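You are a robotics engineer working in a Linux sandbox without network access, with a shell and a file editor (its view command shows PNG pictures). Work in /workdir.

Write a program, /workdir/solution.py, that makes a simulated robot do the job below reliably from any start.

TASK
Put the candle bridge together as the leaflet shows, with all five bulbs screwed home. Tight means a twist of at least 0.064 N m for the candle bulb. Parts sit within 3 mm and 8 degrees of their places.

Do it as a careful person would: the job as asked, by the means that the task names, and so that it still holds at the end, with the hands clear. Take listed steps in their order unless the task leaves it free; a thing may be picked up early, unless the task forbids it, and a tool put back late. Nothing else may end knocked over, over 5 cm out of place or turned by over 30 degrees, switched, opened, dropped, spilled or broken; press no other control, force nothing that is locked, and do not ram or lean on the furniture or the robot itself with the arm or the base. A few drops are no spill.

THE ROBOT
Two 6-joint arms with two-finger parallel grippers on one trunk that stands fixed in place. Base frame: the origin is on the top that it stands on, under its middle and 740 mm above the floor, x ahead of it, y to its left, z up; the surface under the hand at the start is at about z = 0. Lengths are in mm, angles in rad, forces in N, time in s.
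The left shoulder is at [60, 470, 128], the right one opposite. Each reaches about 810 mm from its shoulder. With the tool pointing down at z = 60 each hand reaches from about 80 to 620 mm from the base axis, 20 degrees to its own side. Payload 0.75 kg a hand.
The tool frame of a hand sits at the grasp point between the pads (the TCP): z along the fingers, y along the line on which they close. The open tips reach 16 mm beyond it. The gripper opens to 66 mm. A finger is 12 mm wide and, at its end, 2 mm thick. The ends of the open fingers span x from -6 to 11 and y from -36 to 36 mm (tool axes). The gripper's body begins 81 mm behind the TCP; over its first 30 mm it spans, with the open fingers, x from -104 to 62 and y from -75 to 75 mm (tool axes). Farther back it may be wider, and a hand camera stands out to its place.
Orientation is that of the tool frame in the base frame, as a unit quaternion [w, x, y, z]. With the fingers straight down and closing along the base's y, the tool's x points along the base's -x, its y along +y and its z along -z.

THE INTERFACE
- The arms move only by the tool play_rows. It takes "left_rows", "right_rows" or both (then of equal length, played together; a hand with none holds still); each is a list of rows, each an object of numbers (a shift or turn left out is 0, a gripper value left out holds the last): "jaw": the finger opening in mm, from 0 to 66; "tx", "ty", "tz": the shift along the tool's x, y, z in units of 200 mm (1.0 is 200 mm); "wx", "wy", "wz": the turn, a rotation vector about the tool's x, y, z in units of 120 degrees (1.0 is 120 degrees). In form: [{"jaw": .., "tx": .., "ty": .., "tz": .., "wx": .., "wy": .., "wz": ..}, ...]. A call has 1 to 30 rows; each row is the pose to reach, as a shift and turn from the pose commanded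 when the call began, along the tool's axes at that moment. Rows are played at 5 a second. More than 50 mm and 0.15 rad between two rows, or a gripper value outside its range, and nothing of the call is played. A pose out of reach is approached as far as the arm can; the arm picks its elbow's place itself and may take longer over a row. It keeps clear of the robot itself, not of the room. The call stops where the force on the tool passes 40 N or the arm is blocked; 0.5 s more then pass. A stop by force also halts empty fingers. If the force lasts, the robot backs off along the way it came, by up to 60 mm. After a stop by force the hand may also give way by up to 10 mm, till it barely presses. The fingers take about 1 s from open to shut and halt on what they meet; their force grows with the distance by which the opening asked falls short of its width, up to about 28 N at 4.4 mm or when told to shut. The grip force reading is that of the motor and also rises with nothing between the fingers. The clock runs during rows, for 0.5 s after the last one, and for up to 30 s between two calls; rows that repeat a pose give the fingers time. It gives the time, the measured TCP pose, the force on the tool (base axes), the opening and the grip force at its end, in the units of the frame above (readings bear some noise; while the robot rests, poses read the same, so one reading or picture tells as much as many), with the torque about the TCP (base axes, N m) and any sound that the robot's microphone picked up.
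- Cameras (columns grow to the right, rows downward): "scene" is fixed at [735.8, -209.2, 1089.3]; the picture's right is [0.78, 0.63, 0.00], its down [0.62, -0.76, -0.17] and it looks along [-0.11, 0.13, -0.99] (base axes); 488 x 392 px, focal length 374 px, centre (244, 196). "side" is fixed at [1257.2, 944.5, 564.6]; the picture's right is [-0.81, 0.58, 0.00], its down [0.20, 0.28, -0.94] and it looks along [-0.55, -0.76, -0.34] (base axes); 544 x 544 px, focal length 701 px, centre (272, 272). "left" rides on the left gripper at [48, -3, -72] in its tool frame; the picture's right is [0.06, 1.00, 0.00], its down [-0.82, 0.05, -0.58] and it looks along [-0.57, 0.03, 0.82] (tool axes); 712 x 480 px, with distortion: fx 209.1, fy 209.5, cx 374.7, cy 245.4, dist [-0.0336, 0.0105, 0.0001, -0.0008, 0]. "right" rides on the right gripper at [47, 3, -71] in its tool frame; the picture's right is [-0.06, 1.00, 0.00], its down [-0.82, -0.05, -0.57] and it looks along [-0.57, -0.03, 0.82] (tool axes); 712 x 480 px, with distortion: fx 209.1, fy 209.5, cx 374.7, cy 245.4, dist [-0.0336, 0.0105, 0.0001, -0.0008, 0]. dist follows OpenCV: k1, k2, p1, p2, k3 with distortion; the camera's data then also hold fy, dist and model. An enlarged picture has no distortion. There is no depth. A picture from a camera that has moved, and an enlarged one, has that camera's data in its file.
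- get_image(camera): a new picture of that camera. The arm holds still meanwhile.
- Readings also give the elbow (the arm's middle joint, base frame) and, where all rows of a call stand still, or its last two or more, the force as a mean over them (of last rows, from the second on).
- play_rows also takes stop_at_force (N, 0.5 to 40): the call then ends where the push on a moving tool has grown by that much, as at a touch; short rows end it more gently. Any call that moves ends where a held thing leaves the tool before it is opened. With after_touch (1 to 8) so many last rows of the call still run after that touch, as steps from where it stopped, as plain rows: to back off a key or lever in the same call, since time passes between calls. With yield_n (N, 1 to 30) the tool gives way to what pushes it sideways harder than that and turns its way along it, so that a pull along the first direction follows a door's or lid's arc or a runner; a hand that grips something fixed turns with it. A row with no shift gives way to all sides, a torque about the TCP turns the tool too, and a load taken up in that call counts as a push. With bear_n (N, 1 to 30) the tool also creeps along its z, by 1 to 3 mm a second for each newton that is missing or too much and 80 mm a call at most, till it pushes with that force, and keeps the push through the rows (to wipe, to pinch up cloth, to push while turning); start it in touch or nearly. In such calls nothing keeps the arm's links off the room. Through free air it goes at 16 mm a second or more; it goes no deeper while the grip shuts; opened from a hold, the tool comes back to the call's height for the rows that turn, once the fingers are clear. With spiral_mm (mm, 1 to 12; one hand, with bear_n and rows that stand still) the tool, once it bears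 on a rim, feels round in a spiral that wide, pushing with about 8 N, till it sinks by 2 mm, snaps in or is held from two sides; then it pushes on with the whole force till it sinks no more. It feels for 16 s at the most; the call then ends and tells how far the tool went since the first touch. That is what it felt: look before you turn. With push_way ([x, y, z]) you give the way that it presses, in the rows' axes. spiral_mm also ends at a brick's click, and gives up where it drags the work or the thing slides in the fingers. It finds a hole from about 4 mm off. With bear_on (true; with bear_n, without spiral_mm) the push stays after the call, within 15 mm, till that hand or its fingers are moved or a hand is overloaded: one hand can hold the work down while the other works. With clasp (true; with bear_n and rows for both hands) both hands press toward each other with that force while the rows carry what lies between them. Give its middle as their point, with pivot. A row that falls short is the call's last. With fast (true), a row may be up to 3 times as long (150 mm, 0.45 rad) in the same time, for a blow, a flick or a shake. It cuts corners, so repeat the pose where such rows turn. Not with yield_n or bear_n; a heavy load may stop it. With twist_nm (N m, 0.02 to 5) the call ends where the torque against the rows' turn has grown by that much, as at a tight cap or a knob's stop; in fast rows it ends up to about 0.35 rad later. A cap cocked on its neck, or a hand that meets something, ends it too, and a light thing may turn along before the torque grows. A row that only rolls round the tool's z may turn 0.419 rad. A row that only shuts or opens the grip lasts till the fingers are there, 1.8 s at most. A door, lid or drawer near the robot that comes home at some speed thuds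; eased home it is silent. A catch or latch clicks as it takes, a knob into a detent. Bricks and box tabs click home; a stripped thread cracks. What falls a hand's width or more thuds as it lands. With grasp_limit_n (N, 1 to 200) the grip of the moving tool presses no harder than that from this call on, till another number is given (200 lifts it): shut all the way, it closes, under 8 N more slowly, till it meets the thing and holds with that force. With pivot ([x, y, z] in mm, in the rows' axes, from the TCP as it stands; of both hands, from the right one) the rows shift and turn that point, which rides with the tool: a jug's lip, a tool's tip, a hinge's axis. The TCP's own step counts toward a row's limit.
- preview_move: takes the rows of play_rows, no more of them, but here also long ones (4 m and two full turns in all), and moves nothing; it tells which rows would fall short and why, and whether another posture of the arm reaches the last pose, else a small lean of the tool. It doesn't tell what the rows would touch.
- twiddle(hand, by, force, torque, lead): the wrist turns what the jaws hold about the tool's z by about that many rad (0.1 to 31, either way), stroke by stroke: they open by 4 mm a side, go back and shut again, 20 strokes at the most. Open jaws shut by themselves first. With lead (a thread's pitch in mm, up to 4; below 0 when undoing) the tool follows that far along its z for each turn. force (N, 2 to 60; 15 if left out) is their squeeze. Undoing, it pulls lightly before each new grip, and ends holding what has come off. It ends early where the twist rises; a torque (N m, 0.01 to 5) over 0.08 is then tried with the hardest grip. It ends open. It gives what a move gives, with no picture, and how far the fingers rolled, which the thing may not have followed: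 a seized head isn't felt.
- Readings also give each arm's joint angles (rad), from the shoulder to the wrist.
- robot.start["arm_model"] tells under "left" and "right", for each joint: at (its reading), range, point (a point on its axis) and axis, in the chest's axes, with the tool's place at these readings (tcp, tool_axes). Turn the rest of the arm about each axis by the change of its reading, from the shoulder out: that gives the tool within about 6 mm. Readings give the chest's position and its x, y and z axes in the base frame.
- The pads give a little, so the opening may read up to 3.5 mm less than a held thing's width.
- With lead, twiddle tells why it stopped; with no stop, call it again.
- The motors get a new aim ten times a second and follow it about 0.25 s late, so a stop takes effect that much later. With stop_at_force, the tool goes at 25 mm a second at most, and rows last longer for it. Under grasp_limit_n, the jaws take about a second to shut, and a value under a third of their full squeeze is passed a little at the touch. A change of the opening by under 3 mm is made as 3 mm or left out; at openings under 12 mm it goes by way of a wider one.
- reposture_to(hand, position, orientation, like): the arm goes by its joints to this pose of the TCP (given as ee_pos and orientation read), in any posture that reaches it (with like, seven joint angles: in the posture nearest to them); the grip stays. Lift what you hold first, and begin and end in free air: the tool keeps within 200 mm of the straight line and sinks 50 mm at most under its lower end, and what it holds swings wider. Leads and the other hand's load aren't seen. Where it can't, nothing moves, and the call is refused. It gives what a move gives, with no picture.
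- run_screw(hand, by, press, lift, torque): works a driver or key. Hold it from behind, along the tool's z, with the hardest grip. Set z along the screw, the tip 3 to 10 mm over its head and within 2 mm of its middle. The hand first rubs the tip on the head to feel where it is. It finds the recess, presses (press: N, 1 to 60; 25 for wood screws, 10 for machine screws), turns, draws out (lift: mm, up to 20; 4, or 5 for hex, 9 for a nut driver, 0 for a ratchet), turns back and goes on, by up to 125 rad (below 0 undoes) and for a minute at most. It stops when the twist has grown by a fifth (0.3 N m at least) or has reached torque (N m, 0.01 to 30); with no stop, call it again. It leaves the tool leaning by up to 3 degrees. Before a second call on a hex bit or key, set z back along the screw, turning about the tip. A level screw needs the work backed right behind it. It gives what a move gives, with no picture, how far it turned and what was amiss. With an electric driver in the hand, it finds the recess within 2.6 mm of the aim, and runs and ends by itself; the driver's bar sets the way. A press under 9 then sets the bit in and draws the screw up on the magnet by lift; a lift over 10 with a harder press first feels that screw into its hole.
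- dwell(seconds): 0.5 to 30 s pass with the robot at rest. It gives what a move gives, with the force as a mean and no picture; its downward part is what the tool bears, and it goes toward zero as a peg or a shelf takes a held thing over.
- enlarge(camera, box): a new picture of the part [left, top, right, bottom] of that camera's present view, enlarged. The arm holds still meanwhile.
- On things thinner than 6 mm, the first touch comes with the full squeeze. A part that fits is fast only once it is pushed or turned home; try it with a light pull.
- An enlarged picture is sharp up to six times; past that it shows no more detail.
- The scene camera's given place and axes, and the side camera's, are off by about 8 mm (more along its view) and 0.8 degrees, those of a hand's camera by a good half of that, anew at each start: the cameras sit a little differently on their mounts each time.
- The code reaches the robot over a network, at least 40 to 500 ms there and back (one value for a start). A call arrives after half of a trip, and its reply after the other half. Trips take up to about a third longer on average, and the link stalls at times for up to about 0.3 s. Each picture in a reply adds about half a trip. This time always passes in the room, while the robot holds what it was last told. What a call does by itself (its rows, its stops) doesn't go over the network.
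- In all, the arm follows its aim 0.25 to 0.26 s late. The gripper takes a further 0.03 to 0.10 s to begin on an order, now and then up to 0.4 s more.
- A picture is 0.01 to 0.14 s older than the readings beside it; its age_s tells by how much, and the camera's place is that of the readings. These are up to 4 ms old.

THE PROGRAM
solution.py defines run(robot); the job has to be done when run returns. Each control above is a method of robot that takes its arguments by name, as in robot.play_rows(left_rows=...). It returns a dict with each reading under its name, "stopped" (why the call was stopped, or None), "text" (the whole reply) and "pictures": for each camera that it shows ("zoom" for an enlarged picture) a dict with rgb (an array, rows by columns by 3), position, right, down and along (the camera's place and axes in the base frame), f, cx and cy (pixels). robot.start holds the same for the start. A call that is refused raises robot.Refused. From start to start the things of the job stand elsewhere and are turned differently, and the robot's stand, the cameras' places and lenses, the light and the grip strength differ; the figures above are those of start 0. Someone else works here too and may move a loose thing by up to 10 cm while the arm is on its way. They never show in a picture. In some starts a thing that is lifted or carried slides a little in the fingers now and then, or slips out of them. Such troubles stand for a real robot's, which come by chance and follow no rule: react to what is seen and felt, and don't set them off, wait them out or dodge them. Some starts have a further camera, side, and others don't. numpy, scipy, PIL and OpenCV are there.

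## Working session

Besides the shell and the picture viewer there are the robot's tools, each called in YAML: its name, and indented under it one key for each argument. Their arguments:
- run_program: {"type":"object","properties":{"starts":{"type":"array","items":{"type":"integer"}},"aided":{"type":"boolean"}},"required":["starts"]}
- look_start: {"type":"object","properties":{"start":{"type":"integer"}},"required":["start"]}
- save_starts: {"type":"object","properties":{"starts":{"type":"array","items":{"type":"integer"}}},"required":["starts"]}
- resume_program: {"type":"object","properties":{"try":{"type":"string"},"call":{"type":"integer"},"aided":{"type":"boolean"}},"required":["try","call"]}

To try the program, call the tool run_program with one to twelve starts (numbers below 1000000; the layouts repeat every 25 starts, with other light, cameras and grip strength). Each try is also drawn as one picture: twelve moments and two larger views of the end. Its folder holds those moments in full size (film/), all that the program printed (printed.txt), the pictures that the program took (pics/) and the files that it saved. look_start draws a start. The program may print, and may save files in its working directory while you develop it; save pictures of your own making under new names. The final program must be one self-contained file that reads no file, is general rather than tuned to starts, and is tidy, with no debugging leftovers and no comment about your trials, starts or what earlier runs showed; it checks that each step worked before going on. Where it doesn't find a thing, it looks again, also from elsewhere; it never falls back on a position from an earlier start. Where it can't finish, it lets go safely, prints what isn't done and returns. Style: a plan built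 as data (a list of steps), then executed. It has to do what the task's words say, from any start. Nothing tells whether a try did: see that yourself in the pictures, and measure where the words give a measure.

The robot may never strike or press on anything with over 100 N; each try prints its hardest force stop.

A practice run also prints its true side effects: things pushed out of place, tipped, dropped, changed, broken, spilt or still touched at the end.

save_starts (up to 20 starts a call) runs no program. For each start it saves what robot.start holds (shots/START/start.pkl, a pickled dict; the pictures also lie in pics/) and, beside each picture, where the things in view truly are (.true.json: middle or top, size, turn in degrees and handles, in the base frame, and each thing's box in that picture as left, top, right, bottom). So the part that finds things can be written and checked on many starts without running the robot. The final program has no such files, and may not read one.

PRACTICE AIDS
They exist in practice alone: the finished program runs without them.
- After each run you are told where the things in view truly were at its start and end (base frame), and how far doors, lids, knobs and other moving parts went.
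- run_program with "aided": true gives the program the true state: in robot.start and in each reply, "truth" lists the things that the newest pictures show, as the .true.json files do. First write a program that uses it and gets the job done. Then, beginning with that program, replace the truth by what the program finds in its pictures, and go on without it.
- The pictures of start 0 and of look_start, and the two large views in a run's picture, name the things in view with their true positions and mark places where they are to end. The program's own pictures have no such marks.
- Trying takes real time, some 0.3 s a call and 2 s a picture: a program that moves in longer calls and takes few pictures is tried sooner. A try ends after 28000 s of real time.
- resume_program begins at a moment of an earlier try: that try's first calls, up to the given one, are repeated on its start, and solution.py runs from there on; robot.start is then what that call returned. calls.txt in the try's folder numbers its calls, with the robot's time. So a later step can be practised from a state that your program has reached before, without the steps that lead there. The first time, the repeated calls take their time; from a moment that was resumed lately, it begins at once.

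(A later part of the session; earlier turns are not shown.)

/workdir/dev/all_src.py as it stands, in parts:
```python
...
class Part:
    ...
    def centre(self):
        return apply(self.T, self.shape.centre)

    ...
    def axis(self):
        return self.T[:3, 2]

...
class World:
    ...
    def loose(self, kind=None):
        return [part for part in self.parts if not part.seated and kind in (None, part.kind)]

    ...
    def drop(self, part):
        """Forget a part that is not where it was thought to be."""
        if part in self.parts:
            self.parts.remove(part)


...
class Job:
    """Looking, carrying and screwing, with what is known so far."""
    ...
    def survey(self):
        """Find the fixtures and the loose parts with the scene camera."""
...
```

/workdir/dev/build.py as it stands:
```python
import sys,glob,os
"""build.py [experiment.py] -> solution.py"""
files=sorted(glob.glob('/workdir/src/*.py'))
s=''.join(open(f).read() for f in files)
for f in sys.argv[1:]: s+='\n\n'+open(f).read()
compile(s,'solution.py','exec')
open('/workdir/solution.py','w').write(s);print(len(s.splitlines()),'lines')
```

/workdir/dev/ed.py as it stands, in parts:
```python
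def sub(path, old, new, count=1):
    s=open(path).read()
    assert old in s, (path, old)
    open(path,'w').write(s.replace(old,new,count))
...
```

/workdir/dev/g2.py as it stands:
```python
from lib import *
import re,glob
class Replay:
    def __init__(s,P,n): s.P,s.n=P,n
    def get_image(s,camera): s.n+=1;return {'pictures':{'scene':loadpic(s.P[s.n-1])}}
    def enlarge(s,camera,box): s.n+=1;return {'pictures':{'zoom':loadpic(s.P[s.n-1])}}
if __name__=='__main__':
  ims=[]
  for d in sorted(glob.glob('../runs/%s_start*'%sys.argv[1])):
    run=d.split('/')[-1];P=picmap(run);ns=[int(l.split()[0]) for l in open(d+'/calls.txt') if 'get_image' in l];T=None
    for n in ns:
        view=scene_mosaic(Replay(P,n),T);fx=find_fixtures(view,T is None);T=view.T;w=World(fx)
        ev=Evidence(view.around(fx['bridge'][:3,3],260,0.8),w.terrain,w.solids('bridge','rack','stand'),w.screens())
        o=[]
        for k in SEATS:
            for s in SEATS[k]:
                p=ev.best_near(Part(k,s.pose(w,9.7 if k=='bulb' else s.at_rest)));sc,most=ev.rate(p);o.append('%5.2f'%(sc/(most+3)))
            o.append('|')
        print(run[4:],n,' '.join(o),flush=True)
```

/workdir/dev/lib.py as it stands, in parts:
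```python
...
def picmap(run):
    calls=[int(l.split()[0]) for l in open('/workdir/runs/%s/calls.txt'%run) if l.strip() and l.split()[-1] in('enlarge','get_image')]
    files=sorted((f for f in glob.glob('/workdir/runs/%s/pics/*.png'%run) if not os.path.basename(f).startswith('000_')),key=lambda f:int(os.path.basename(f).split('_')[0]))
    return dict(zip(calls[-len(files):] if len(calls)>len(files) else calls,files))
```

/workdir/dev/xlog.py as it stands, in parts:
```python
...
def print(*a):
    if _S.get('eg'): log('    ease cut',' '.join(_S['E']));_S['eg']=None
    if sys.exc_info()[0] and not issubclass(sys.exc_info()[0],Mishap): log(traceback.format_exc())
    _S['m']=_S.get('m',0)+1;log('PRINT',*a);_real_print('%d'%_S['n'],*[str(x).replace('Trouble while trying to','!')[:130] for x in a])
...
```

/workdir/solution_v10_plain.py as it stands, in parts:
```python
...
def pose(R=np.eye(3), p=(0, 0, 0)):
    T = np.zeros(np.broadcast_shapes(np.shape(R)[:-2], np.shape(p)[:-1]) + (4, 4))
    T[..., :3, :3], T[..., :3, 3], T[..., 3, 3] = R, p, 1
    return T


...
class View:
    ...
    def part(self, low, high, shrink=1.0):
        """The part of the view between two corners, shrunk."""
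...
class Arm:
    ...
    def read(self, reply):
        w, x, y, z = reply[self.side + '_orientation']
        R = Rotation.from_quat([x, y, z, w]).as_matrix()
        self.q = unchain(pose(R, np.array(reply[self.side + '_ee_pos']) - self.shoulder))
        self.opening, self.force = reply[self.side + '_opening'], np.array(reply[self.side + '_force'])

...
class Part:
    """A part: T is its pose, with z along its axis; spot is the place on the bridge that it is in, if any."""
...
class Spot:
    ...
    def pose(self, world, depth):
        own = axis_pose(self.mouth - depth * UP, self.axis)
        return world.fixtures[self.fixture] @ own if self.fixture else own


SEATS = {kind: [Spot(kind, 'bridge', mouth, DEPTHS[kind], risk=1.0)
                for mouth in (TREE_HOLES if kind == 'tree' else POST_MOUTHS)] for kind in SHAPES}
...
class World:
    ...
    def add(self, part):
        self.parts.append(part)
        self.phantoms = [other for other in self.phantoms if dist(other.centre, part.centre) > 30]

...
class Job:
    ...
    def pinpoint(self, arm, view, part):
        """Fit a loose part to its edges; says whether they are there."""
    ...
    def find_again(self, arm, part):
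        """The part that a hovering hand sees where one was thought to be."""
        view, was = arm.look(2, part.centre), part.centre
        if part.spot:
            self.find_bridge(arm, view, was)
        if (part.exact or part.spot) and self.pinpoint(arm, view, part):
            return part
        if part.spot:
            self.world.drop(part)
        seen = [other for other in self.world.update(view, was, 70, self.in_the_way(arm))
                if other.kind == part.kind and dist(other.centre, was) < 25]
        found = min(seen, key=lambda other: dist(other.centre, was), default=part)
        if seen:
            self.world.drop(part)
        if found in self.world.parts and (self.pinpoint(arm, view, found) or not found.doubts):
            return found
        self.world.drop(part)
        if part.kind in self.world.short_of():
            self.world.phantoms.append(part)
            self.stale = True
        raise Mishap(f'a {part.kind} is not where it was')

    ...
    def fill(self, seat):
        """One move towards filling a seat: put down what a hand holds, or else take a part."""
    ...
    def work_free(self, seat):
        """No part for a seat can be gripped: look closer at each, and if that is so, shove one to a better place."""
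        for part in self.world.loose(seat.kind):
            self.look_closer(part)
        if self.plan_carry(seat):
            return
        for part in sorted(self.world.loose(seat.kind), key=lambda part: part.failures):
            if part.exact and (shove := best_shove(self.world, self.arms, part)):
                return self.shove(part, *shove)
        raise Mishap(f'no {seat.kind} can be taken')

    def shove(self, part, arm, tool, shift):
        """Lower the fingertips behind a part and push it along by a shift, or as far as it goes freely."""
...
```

```bash
cd /workdir; cat src/j_*.py; ls runs/049_start615; cat runs/049_start615/printed.txt | head; sed -n 815,850p runs/049_start615/calls.txt | cut -c1-200; grep -n "def shows" -A22 src/*.py
```

```text
# ---------------------------------------------------------------- the plan

# The leaflet's order of the kinds; within a kind, the places that are hardest to reach come first.
ORDER = {'tree': (1, 2, 0, 3), 'cup': (4, 3, 2, 1, 0), 'sleeve': (4, 3, 2, 1, 0), 'bulb': (0, 1, 2, 3, 4)}
Step = namedtuple('Step', 'words action is_done subject tries')


def make_plan(job):
    plan = [Step('get over a mishap', job.recover, job.is_steady, (), 100),
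            Step('find the bridge and the parts', job.survey, job.is_surveyed, (), 40)]
    plan += [Step(f'line the {arm.side} arm up with the bridge', job.calibrate, job.is_calibrated, (arm,), 6)
             for arm in job.arms]
    for kind, places in ORDER.items():
        for place in places:
            seat = SEATS[kind][place]
            plan.append(Step(f'find a {kind} for place {place + 1}', job.look_for, job.is_at_hand, (seat,), 6))
            plan.append(Step(f'put a {kind} in place {place + 1}', job.fill, job.is_filled, (seat,), 30))
            if kind == 'bulb':
                plan.append(Step(f'screw bulb {place + 1} home', job.screw, job.is_tight, (seat,), 12))
        plan.append(Step(f'check the {kind}s', job.inspect, job.is_inspected, (kind,), 20))
    return plan + [Step('take the hands away', job.withdraw, job.is_withdrawn, (), 10),
                   Step('look the finished bridge over', job.survey, job.is_reviewed, (), 4)]


def unfinished(plan):
    return [step for step in plan if not step.is_done(*step.subject)]


def execute(job, plan):
    """Work on the first step that is not done, until all are done or one has had all its tries."""
    tried = Counter()
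    while (left := unfinished(plan)) and tried[left[0]] < left[0].tries:
        step = left[0]
        tried[step] += 1
        try:
            step.action(*step.subject)
        except (Mishap, job.robot.Refused, ArithmeticError, LookupError, ValueError, cv2.error) as mishap:
            print(f'Trouble while trying to {step.words}: {mishap}')
            job.shaken = True


def run(robot):
    job = Job(robot)
    plan = make_plan(job)
    execute(job, plan)
    execute(job, [step for step in plan if step.action in (job.recover, job.withdraw)])
    for step in unfinished(plan):
        print('Not done:', step.words)
calls.txt
film
film.png
pics
printed.txt
solution.py
Not done: put a sleeve in place 1
Not done: check the sleeves
Not done: put a bulb in place 1
Not done: screw bulb 1 home
Not done: put a bulb in place 2
Not done: screw bulb 2 home
Not done: put a bulb in place 3
Not done: screw bulb 3 home
Not done: put a bulb in place 4
Not done: screw bulb 4 home
815 1198.7 s play_rows
816 1199.8 s play_rows
817 1200.9 s play_rows
818 1202.0 s play_rows
819 1203.1 s play_rows
820 1204.2 s play_rows
821 1205.3 s play_rows
822 1206.3 s play_rows
823 1206.5 s enlarge
824 1207.8 s play_rows
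825 1208.9 s play_rows
826 1210.0 s play_rows
827 1211.1 s play_rows
828 1212.3 s play_rows
829 1213.5 s play_rows
830 1214.3 s play_rows
831 1215.5 s play_rows
832 1217.4 s play_rows
833 1217.6 s enlarge
834 1222.9 s play_rows
835 1223.1 s enlarge
836 1225.0 s play_rows
837 1225.2 s enlarge
838 1227.6 s play_rows
839 1227.8 s enlarge
840 1229.8 s play_rows
841 1230.0 s enlarge
842 1232.3 s play_rows
843 1232.5 s enlarge
844 1234.5 s play_rows
845 1234.8 s enlarge
846 1237.1 s play_rows
847 1237.3 s enlarge
848 1239.3 s play_rows
849 1239.5 s enlarge
850 1241.8 s play_rows
src/f_parts.py:316:    def shows(self, part, others):
src/f_parts.py-317-        """Whether most of a part would be in sight."""
src/f_parts.py-318-        X = apply(part.T, STENCILS[part.kind].hull[::7] + part.shape.centre)
src/f_parts.py-319-        uv = self.view.project(X)
src/f_parts.py-320-        pixels = self.pixels(uv)
src/f_parts.py-321-        shown = self.view.contains(uv) & ~self.blind.take(pixels) & (X[:, 2] > self.floor.take(pixels) - 3)
src/f_parts.py-322-        return (shown & ~hidden([other.solid for other in others], self.view.eye, X)).mean() > 0.6
src/f_parts.py-323-
src/f_parts.py-324-    def best_near(self, part):
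src/f_parts.py-325-        """A part that is known but for a small shift; its score so far tells how likely it is."""
src/f_parts.py-326-        shifts = np.array(list(itertools.product(np.arange(-2.4, 2.5, 0.8), np.arange(-2.4, 2.5, 0.8), [0])))
src/f_parts.py-327-        score = self.scores(part.kind, part.centre + shifts, np.tile(part.axis, (len(shifts), 1)))[0]
src/f_parts.py-328-        return Part(part.kind, shifted(part.T, shifts[np.argmax(score)]), score.max() + part.score)
src/f_parts.py-329-
src/f_parts.py-330-    def find(self, around, radius, likely=()):
src/f_parts.py-331-        """The parts within a radius, the plainest first; each one takes its evidence away from the others."""
src/f_parts.py-332-        found, rivals = [], [self.best_near(part) for part in likely]
src/f_parts.py-333-        for again in (False, True):
src/f_parts.py-334-            rivals += [self.best_at(kind, seed) for kind in SHAPES for seed in self.seeds(kind, around, radius + 15)
src/f_parts.py-335-                       if not again or any(dist(seed, part.centre) < 70 for part in found)]
src/f_parts.py-336-            rivals = [part for part in rivals if part]
src/f_parts.py-337-            most = {part: self.rate(part)[1] + 3 for part in rivals}
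src/f_parts.py-338-            while rivals:
```

```bash
cd /workdir; grep -n "failures" src/*.py; grep -n "BEYOND_TABLE" src/*.py; grep -n "class Evidence" -A150 src/*.py | cut -d- -f2- | cut -c1-140 | sed -n 1,170p
```

```text
src/f_parts.py:108:        self.share, self.spot, self.failures, self.doubts = 0.6, None, 0, 0
src/g_world.py:113:                part.failures = max(part.failures, old.failures)
src/h_plan.py:261:        self.seat, self.failures = None, 0
src/h_plan.py:318:            return min(choices, key=lambda carry: carry.cost + carry.part.failures, default=None)
src/i_job.py:318:        part.failures += 0.3
src/i_job.py:324:            part.failures += 0.7
src/i_job.py:327:        part.failures, part.exact = part.failures + 2, False
src/i_job.py:384:        carry.failures += 1
src/i_job.py:385:        if carry.failures > 3:
src/i_job.py:521:        for part in sorted(self.world.loose(seat.kind), key=lambda part: part.failures):
src/i_job.py:540:        part.failures += 1
src/i_job.py:541:        if self.look_from_afar(arm, was + 8 * UP, part.failures * 1.3):
src/b_models.py:35:BEYOND_TABLE = Block((-8, -2000, -10), (2000, 2000, 1), PLAIN)
src/g_world.py:48:        return [(LEAFLET_SPACE, self.fixtures['leaflet']), (BEYOND_TABLE, self.fixtures['edge'])]
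src/f_parts.py:155:class Evidence:
156-    """For each pixel of a view, how much its colour and its edges speak for a part rather than for what is known."""
157-
158-    def __init__(self, view, terrain, fixtures, screens):
159-        self.view, self.terrain = view, terrain
160-        rays = view.rays(np.moveaxis(np.mgrid[:view.height:3, :view.width:3][::-1], 0, -1) + 1)
161-        X, labels = terrain.cast(view.eye, rays)
162-        blind = hidden(screens, view.eye, X.reshape(-1, 3)).reshape(labels.shape) | (unit(rays)[..., 2] > -0.15)
163-        self.places = X
164-        self.floor, labels, blind = (a.repeat(3, 0).repeat(3, 1)[:view.height, :view.width]
165-                                     for a in (np.float32(X[..., 2]), labels, np.uint8(blind)))
166-        self.floor = cv2.erode(self.floor, np.ones((3, 3)))
167-        self.sharp = np.zeros((16, view.height, view.width), np.float32)
168-        self.edges, self.colours = self.sharp[:8], self.sharp[8:]
169-        self.edges[:] = np.clip(directed_edges(view.blurred(0.6)) / 0.24 - 1, -0.5, 1.3)
170-        self.explain_edges(fixtures)
171-        busy = cv2.morphologyEx(np.uint8(self.edges.max(0) > 1), cv2.MORPH_CLOSE, np.ones((29, 29)))
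172-        bins, plain = colour_bins(view.blurred(0.6)), (blind == 0) & (busy == 0)
173-        usual = np.zeros(bins.shape, np.float32)
174-        for label in (TABLE, RACK, STAND, BASE):
175-            counts = np.bincount(bins[plain & (labels == label)], minlength=np.prod(COLOUR_BINS))
176-            density = gaussian_filter(np.float32(counts.reshape(COLOUR_BINS)), (0.8, 0.8, 1.5)) / (counts.sum() + 50)
177-            near = cv2.dilate(np.uint8(labels == label), np.ones((7, 7))) > 0
178-            usual = np.maximum(usual, density.take(bins) * near)
179-        for paint, density in DENSITIES.items():
180-            rival = DENSITIES[{WHITE: GLASS, GLASS: WHITE}.get(paint, paint)] * (paint in (WHITE, GLASS))
181-            odds = (density + 1e-5).take(bins) / (usual + (0.2 * rival + 4e-5).take(bins))
182-            self.colours[paint] = np.clip(np.log(odds) / 2.5, -0.7, 1)
183-        posts = cv2.dilate(np.uint8(labels == BRASSWORK), np.ones((7, 7))) > 0
184-        self.colours[:, posts] = np.minimum(self.colours[:, posts], 0)
185-        self.blind = blind > 0
186-        self.sharp[:, self.blind] = 0
187-        self.broad = np.empty_like(self.sharp)
188-        for k, layer in enumerate(self.sharp):
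189-            self.broad[k] = cv2.GaussianBlur(cv2.dilate(layer, np.ones((4, 4))) - 0.15 if k < 8 else layer, (0, 0), 1)
190-
191-    def cover(self, solids, grown):
192-        mask = np.zeros((self.view.height, self.view.width), np.uint8)
193-        for shape, T in solids:
194-            if apply(inverse(self.view.T), T[:3, 3])[2] > 60:
195-                uv = np.clip(self.view.project(apply(T, shape.corners)), -2000, 4000)
196-                cv2.fillConvexPoly(mask, cv2.convexHull(np.int32(uv * 16)), 1, shift=4)
197-        return cv2.dilate(mask, np.ones((2 * grown + 1,) * 2))
198-
199-    def explain_edges(self, solids):
200-        outline = Outline(self.view, solids, spacing=2.0)
201-        u, v = np.round(outline.uv).astype(int).T
202-        marks = np.zeros(self.edges.shape, np.uint8)
203-        for step in (-1, 0, 1):
204-            marks[(direction_bins(outline.normal) + step) % 8, v, u] = 1
205-        for edges, mark in zip(self.edges, marks):
206-            np.minimum(edges, -0.1, out=edges, where=cv2.dilate(mark, np.ones((5, 5))) > 0)
207-
208-    def explain(self, parts):
209-        mask = self.cover([part.solid for part in parts], 1) > 0
210-        for maps in (self.sharp, self.broad):
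211-            maps[:, mask] = -0.15
212-
213-    def samples(self, kind, centres, axes):
214-        """For parts at some poses: the stencil's points in the picture, their heights, their layers and weights."""
215-        view, stencil, n = self.view, STENCILS[kind], Stencil.EDGES
216-        towards = unit(view.eye - centres)
217-        k = np.round(np.arccos(np.clip((towards * axes).sum(1), -1, 1)) / Stencil.STEP).astype(int)
218-        T = axis_pose(centres, axes, towards)
219-        M = np.concatenate([(inverse(view.T) @ T)[:, :3], T[:, 2:3]], 1).astype(np.float32)
220-        X = stencil.points[k] @ np.swapaxes(M[..., :3], 1, 2) + M[:, None, :, 3]
221-        uv = X[..., :2] / np.maximum(X[..., 2:3], 1) * np.float32(view.f) + np.float32(view.middle + 0.5)
222-        bins = direction_bins((uv[:, -n:] - uv[:, :n])[..., ::-1] * np.float32([1, -1]))
223-        return uv[:, :-n], X[:, :-n, 3], np.c_[bins, 8 + stencil.paints[k]], stencil.weights[k]
224-
225-    def pixels(self, uv):
226-        u, v = np.clip(uv[..., 0], 0, self.view.width - 1), np.clip(uv[..., 1], 0, self.view.height - 1)
227-        return v.astype(np.int32) * self.view.width + u.astype(np.int32)
228-
229-    def scores(self, kind, centres, axes):
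230-        """The evidence for a part at each of some poses, and the most that it could be."""
231-        uv, z, layers, weights = self.samples(kind, centres, axes)
232-        pixels = self.pixels(uv)
233-        shown = self.view.contains(uv, 1) & (z > self.floor.take(pixels) - 3) & ~self.blind.take(pixels)
234-        seen = np.where(shown, self.sharp.take(pixels + layers * self.blind.size), -0.1)
235-        return (seen * weights).sum(1), (shown * weights).sum(1)
236-
237-    def sweep(self, kind, centres, axes, reach):
238-        """For parts at some poses, the shift in the picture that suits each best, and the rough evidence there."""
239-        uv, _, layers, weights = self.samples(kind, centres, axes)
240-        steps = np.arange(-(reach // 3), reach // 3 + 1, dtype=np.int32) * 3
241-        shifts = np.array([(u, v) for u in steps for v in steps if u * u + v * v <= reach ** 2 + 1])
242-        places = (self.pixels(uv) + layers * self.blind.size)[:, None, ::2] + (shifts @ (1, self.view.width))[:, None]
243-        rough = (self.broad.take(places, mode='clip') @ weights[:, ::2, None])[..., 0] * 2
244-        return shifts[rough.argmax(1)], rough.max(1)
245-
246-    def seeds(self, kind, around, radius):
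247-        scale = self.view.f / dist(around, self.view.eye)
248-        strength = cv2.GaussianBlur(np.maximum(self.colours[SEED_PAINTS[kind]], -0.1), (0, 0),
249-                                    SHAPES[kind].r * 0.55 * scale)
250-        width = 2 * int(8 * scale) + 1
251-        v, u = np.nonzero((strength >= cv2.dilate(strength, np.ones((width, width)))) & (strength > 0.12))
252-        order = np.argsort(-strength[v, u])
253-        X = self.places[v[order] // 3, u[order] // 3]
254-        return X[np.linalg.norm((X - around)[:, :2], axis=1) < radius][:14]
255-
256-    def best_at(self, kind, seed):
257-        """The part of a kind that best suits what is seen about a point of the terrain: standing, lying or leaning.
258-
259-        A guess is a shift in x and y, a tilt, a bearing and the level that the part rests on."""
260-        rng, shape, stencil = np.random.default_rng(0), SHAPES[kind], STENCILS[kind]
261-        ray = (seed - self.view.eye) / (seed[2] - self.view.eye[2])
262-
263-        def middles(guesses):
264-            tilt, level = guesses[..., 2], guesses[..., 4]
265-            rise = level + np.abs(np.cos(tilt)) * shape.centre[2] + np.abs(np.sin(tilt)) * shape.r
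266-            return seed + guesses[..., :3] * (1, 1, 0) + ray * (rise - seed[2])[..., None]
267-
268-        def scores(guesses):
269-            flat = guesses.reshape(-1, 5)
270-            return self.scores(kind, middles(flat), directions(flat[:, 2], flat[:, 3]))[0].reshape(guesses.shape[:-1])
271-
272-        slants = SLANTS[SLANTS[:, 0] <= STEEPEST[kind]]
273-        tilts, guesses = slants[:, 0], np.c_[0 * slants, slants, np.full(len(slants), seed[2])]
274-        centres, reach = middles(guesses), shape.radius * 0.85 * self.view.f / dist(seed, self.view.eye)
275-        shifts, rough = self.sweep(kind, centres, directions(*slants.T), int(reach))
276-        guesses[:, :2] = (self.view.on_level(self.view.project(centres) + shifts, centres[:, 2:]) - centres)[:, :2]
277-        if rough.max() < 2:
278-            return None
279-        levels = np.unique(self.terrain.heights.take(self.terrain.cells(seed + rng.normal(size=(40, 3)) * 14)))[:3]
280-        starts, freedom = [], []
281-        for among, count, free in ((tilts == 0, 1, (0, 0)), (tilts == np.pi, 1, (0, 0)),
282-                                   (tilts == np.pi / 2, 2, (0, 1)), (np.sin(tilts) > 0.01, 4, (1, 1))):
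283-            for _ in range(count):
284-                k = np.argmax(np.where(among, rough, -np.inf))
285-                if among.any() and rough[k] > 0.3 * rough.max():
286-                    starts += [np.r_[guesses[k, :4], level] for level in levels]
287-                    freedom += [(1, 1, 0.05 * free[0], 0.06 * free[1], 0)] * len(levels)
288-                among = among & (directions(*slants.T) @ directions(*slants[k]) < 0.85)
289-        guesses, freedom = np.array(starts), np.array(freedom)
290-        for scatter in (2.2, 2.0, 1.6, 1.2, 0.9, 0.6):
291-            tried = guesses[:, None] + np.vstack([np.zeros(5), rng.normal(size=(30, 5))]) * freedom[:, None] * scatter
292-            guesses = tried[np.arange(len(tried)), scores(tried).argmax(1)]
293-        centres, (tilts, bearings), leaning = middles(guesses), guesses[:, 2:4].T, freedom[:, 2] > 0
294-        lowest, highest = (stencil.resting_height(self.terrain, heights, centres, directions(tilts, bearings))
295-                           for heights in (self.terrain.least, self.terrain.most))
296-        centres += ray * (np.clip(np.clip(centres[:, 2], lowest, highest) - centres[:, 2], -8, 8) * leaning)[:, None]
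297-        rests = [stencil.resting_height(self.terrain, self.terrain.least, centres, directions(tilts + more, bearings))
298-                 for more in (-0.2, -0.1, 0, 0.1, 0.2)]
299-        highest = stencil.resting_height(self.terrain, self.terrain.most, centres, directions(tilts, bearings))
300-        wobble = np.maximum(np.maximum(rests[1] - rests[0], rests[3] - rests[4]), 0) * leaning
301-        sunk = np.maximum(rests[2] - centres[:, 2] - 1.5, 0)
302-        afloat = np.where(leaning, centres[:, 2] - highest - 1,
303-                          guesses[:, 4] - self.terrain.most.take(self.terrain.cells(centres)))
304-        doubt = np.minimum(0.15 * wobble + 0.03 * sunk + 0.04 * np.maximum(afloat, 0), 0.45)
305-        doubt += 0.07 * leaning + 0.05 * (tilts > 2.2)
```

```bash
cd /workdir; cat dev/v1.py; sed -n 98,135p src/f_parts.py; sed -n 330,365p src/f_parts.py; ls runs/049_start615/pics | head -30; ls runs/049_start615/pics | wc -l
```

```text
from lib import *
from g2 import Replay
for run in sys.argv[1:]:
    d='../runs/'+run;P=picmap(run);ns=[int(l.split()[0]) for l in open(d+'/calls.txt') if 'get_image' in l]
    r=Replay(P,ns[0]);r.start=pickle.load(open('../shots/%d/start.pkl'%(int(run.split('start')[1])%25),'rb'))
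    job=Job(r);job.parked=set(job.arms);job.survey()
    print(run,[len(job.world.loose(k)) for k in COUNTS],job.world.fixtures['bridge'][:2,3])
    for k in ORDER:
        c=job.plan_carry(SEATS[k][ORDER[k][0]]);print('  ',k,c and (c.arm.side,round(c.cost,1),c.part.centre))
    print(len(unfinished(make_plan(job))))


STENCILS = {kind: Stencil(shape, 0.65 if kind == 'tree' else 1) for kind, shape in SHAPES.items()}


class Part:
    """A part: T is its pose, with z along its axis; spot is the place on the bridge that it is in, if any."""

    def __init__(self, kind, T, score=0.0):
        self.kind, self.shape, self.T, self.score = kind, SHAPES[kind], T, score
        self.share, self.spot, self.failures, self.doubts = 0.6, None, 0, 0
        self.exact = self.seated = self.checked = self.tight = False

    @property
    def centre(self):
        return apply(self.T, self.shape.centre)

    @property
    def axis(self):
        return self.T[:3, 2]

    @property
    def solid(self):
        return self.shape, self.T

    def leeway(self):
        """The twists about its middle, as columns, by which it may be off; in a wide socket it can lean."""
        if self.seated:
            return spread_of((0.8, 0.8, 1.2), 0.025)
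        if not self.spot:
            return spread_of((1.5, 1.5, 1.2), 0.04) if self.exact else spread_of((2.5, 2.5, 2.0), 0.09)
        spread = spread_of(1.2, 0.12)
        spread[:3] += np.cross(spread[3:].T, self.axis * (self.shape.centre[2] - 6)).T
        return spread

    def lift_onto(self, terrain, eye):
        """One picture tells depth poorly: a part that seems slightly sunk is drawn towards the eye until it rests."""
        centre, axis = self.centre, self.axis
    def find(self, around, radius, likely=()):
        """The parts within a radius, the plainest first; each one takes its evidence away from the others."""
        found, rivals = [], [self.best_near(part) for part in likely]
        for again in (False, True):
            rivals += [self.best_at(kind, seed) for kind in SHAPES for seed in self.seeds(kind, around, radius + 15)
                       if not again or any(dist(seed, part.centre) < 70 for part in found)]
            rivals = [part for part in rivals if part]
            most = {part: self.rate(part)[1] + 3 for part in rivals}
            while rivals:
                best = max(rivals, key=lambda part: part.score / most[part] ** 0.6)
                rivals.remove(best)
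                best.share = best.score / most[best]
                if best.score < 4 or best.share < 0.2:
                    continue
                near = [part for part in rivals if dist(part.centre, best.centre) < 90]
                before = [self.rate(part)[0] for part in near]
                self.explain([best])
                found.append(best)
                for part, old in zip(near, before):
                    part.score += self.rate(part)[0] - old
        return found
000_left.json
000_left.png
000_right.json
000_right.png
000_scene.json
000_scene.png
000_side.json
000_side.png
004_scene.json
004_scene.png
005_zoom.json
005_zoom.png
006_zoom.json
006_zoom.png
007_zoom.json
007_zoom.png
008_zoom.json
008_zoom.png
009_zoom.json
009_zoom.png
010_zoom.json
010_zoom.png
011_zoom.json
011_zoom.png
012_zoom.json
012_zoom.png
013_zoom.json
013_zoom.png
014_zoom.json
014_zoom.png
452
```

```bash
cd /workdir/dev; cat > v2.py <<'E'
from lib import *
from g2 import Replay
run=sys.argv[1]
d='../runs/'+run;P=picmap(run);ns=[int(l.split()[0]) for l in open(d+'/calls.txt') if 'get_image' in l]
print(ns)
r=Replay(P,ns[0]);r.start=pickle.load(open('../shots/%d/start.pkl'%(int(run.split('start')[1])%25),'rb'))
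job=Job(r);job.parked=set(job.arms);job.survey()
def show():
    for p in job.world.loose('sleeve'): print('  ',p.centre.round(),p.axis.round(2),round(p.share,2),round(p.score,1))
show()
for k in range(2):
    bad=[p for p in job.world.loose('sleeve') if p.centre[0]>660 and p.centre[1]<-380]
    print('bad',[p.centre for p in bad])
    for p in bad: job.world.drop(p);job.world.phantoms.append(p)
    job.robot=Replay(P,ns[0]);job.survey();show()
E
timeout 200 python3 v2.py 049_start615
```

```text
[3]
   [ 650. -390.   42.] [0. 0. 1.] 0.83 36.9
   [ 444. -251.   30.] [0.07 0.99 0.15] 0.68 44.4
   [ 569. -371.   42.] [0. 0. 1.] 0.73 32.7
   [ 333. -249.   30.] [0. 0. 1.] 0.65 31.6
   [ 359. -412.   42.] [0. 0. 1.] 0.72 35.0
bad []
   [ 444. -251.   30.] [0.07 0.99 0.15] 0.93 60.7
   [ 650. -390.   42.] [0. 0. 1.] 0.84 37.4
   [ 569. -371.   42.] [0. 0. 1.] 0.74 33.1
   [ 333. -249.   30.] [0. 0. 1.] 0.66 32.1
   [ 359. -412.   42.] [0. 0. 1.] 0.72 35.0
bad []
   [ 444. -251.   30.] [0.07 0.99 0.15] 0.93 60.7
   [ 650. -390.   42.] [0. 0. 1.] 0.84 37.4
   [ 569. -371.   42.] [0. 0. 1.] 0.74 33.1
   [ 333. -249.   30.] [0. 0. 1.] 0.66 32.1
   [ 359. -412.   42.] [0. 0. 1.] 0.72 35.0
```

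```bash
cd /workdir/dev; cat ed.py; cat > e11.py <<'E'
exec(open('/workdir/dev/ed.py').read())
sub('f_parts.py','''    def leeway(self):
''','''    @property
    def is_hopeless(self):
        """Whether it has been looked at or tried too often in vain, so that it may not be there at all."""
        return self.failures > (8 if self.exact else 3.5)

    def leeway(self):
''')
sub('i_job.py','''        if found in self.world.parts and (self.pinpoint(arm, view, found) or not found.doubts):
            return found
        self.world.drop(part)
''','''        if found not in self.world.parts or (not self.pinpoint(arm, view, found) and found.doubts):
            self.give_up(part)
        return found

    def give_up(self, part):
        """Forget a part that closer looks do not bear out; if it is needed, the table is to be looked over again."""
        self.world.drop(part)
''')
sub('i_job.py','''            part.failures += 0.7
            return
''','''            part.failures += 0.7
            if part.is_hopeless:
                self.give_up(part)
            return
''')
sub('i_job.py','''                return self.shove(part, *shove)
''','''                return self.shove(part, *shove)
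            if part.is_hopeless:
                self.give_up(part)
''')
E
python3 e11.py; diff -r ../src_v10 ../src; python3 build.py; python3 lint.py; diff ../solution.py ../solution_v10_plain.py | wc -l
```

```text
def sub(path, old, new, count=1):
    s=open(path).read()
    assert old in s, (path, old)
    open(path,'w').write(s.replace(old,new,count))
def between(path,a,b,new):
    s=open(path).read();i=s.index(a);j=s.index(b,i) if b else len(s)
    open(path,'w').write(s[:i]+new+s[j:])
2691 lines
unused arg hides eye
unused arg outline eye
0Traceback (most recent call last):
  File "/workdir/dev/e11.py", line 2, in <module>
    sub('f_parts.py','''    def leeway(self):
    ~~~^^^^^^^^^^^^^^^^^^^^^^^^^^^^^^^^^^^^^^
    ''','''    @property
    ^^^^^^^^^^^^^^^^^^^^
    ...<4 lines>...
        def leeway(self):
        ^^^^^^^^^^^^^^^^^
    ''')
    ^^^^
  File "<string>", line 2, in sub
FileNotFoundError: [Errno 2] No such file or directory: 'f_parts.py'
```

```bash
cd /workdir/src; python3 ../dev/e11.py; cd ../dev; diff -r ../src_v10 ../src; python3 build.py; python3 lint.py; diff ../solution.py ../solution_v10_plain.py | wc -l
cat > m2.py <<'E'
import sys,importlib.util,pickle,numpy as np
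from lib import picmap
from g2 import Replay
sp=importlib.util.spec_from_file_location('sol','/workdir/solution.py');S=importlib.util.module_from_spec(sp);sp.loader.exec_module(S)
P=picmap('049_start615');r=Replay(P,3);r.start=pickle.load(open('../shots/15/start.pkl','rb'))
job=S.Job(r);job.parked=set(job.arms);job.survey()
w=job.world;seat=S.SEATS['sleeve'][0]
# one ghost is the only sleeve known
for p in w.loose('sleeve'): w.drop(p)
for where in ((560,-330,0.),(900,-800,0.)):
    ghost=S.Part('sleeve',S.pose(p=where));w.add(ghost);job.stale=False
    job.hover=lambda *a:None;job.go=lambda *a:None;job.pinpoint=lambda *a:False;job.look_from_afar=lambda *a:False
    for a in job.arms: a.spread_fingers=lambda:None;a.look=lambda *x:None
    up=w.update;w.update=lambda *a,**k:[]
    for k in range(8):
        try: job.fill(seat);print(k,'silent',ghost.failures)
        except S.Mishap as m:
            print(k,m,ghost.failures,job.stale,len(w.phantoms))
            if job.stale: break
    w.update=up
job.robot=Replay(P,3);job.survey();print([p.centre.round() for p in w.loose('sleeve')])
E
timeout 250 python3 m2.py
```

```text
diff -r ../src_v10/f_parts.py ../src/f_parts.py
122a123,127
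>     @property
>     def is_hopeless(self):
>         """Whether it has been looked at or tried too often in vain, so that it may not be there at all."""
>         return self.failures > (8 if self.exact else 3.5)
> 
diff -r ../src_v10/i_job.py ../src/i_job.py
304,305c304,309
<         if found in self.world.parts and (self.pinpoint(arm, view, found) or not found.doubts):
<             return found
---
>         if found not in self.world.parts or (not self.pinpoint(arm, view, found) and found.doubts):
>             self.give_up(part)
>         return found
> 
>     def give_up(self, part):
>         """Forget a part that closer looks do not bear out; if it is needed, the table is to be looked over again."""
324a329,330
>             if part.is_hopeless:
>                 self.give_up(part)
523a530,531
>             if part.is_hopeless:
>                 self.give_up(part)
2704 lines
unused arg hides eye
unused arg outline eye
22
0 silent 1.0
1 silent 2.0
2 silent 3.0
3 a sleeve is not where it was 4.0 True 1
0 no sleeve can be taken 1 False 1
1 no sleeve can be taken 2 False 1
2 no sleeve can be taken 3 False 1
3 a sleeve is not where it was 4 True 2
[array([ 650., -390.,   42.]), array([ 444., -251.,   30.]), array([ 569., -371.,   42.]), array([ 333., -249.,   30.]), array([ 359., -412.,   42.])]
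```

```bash
cd /workdir; cp -r src src_v11; cp solution.py solution_v11_plain.py
```

```text
(no output)
```

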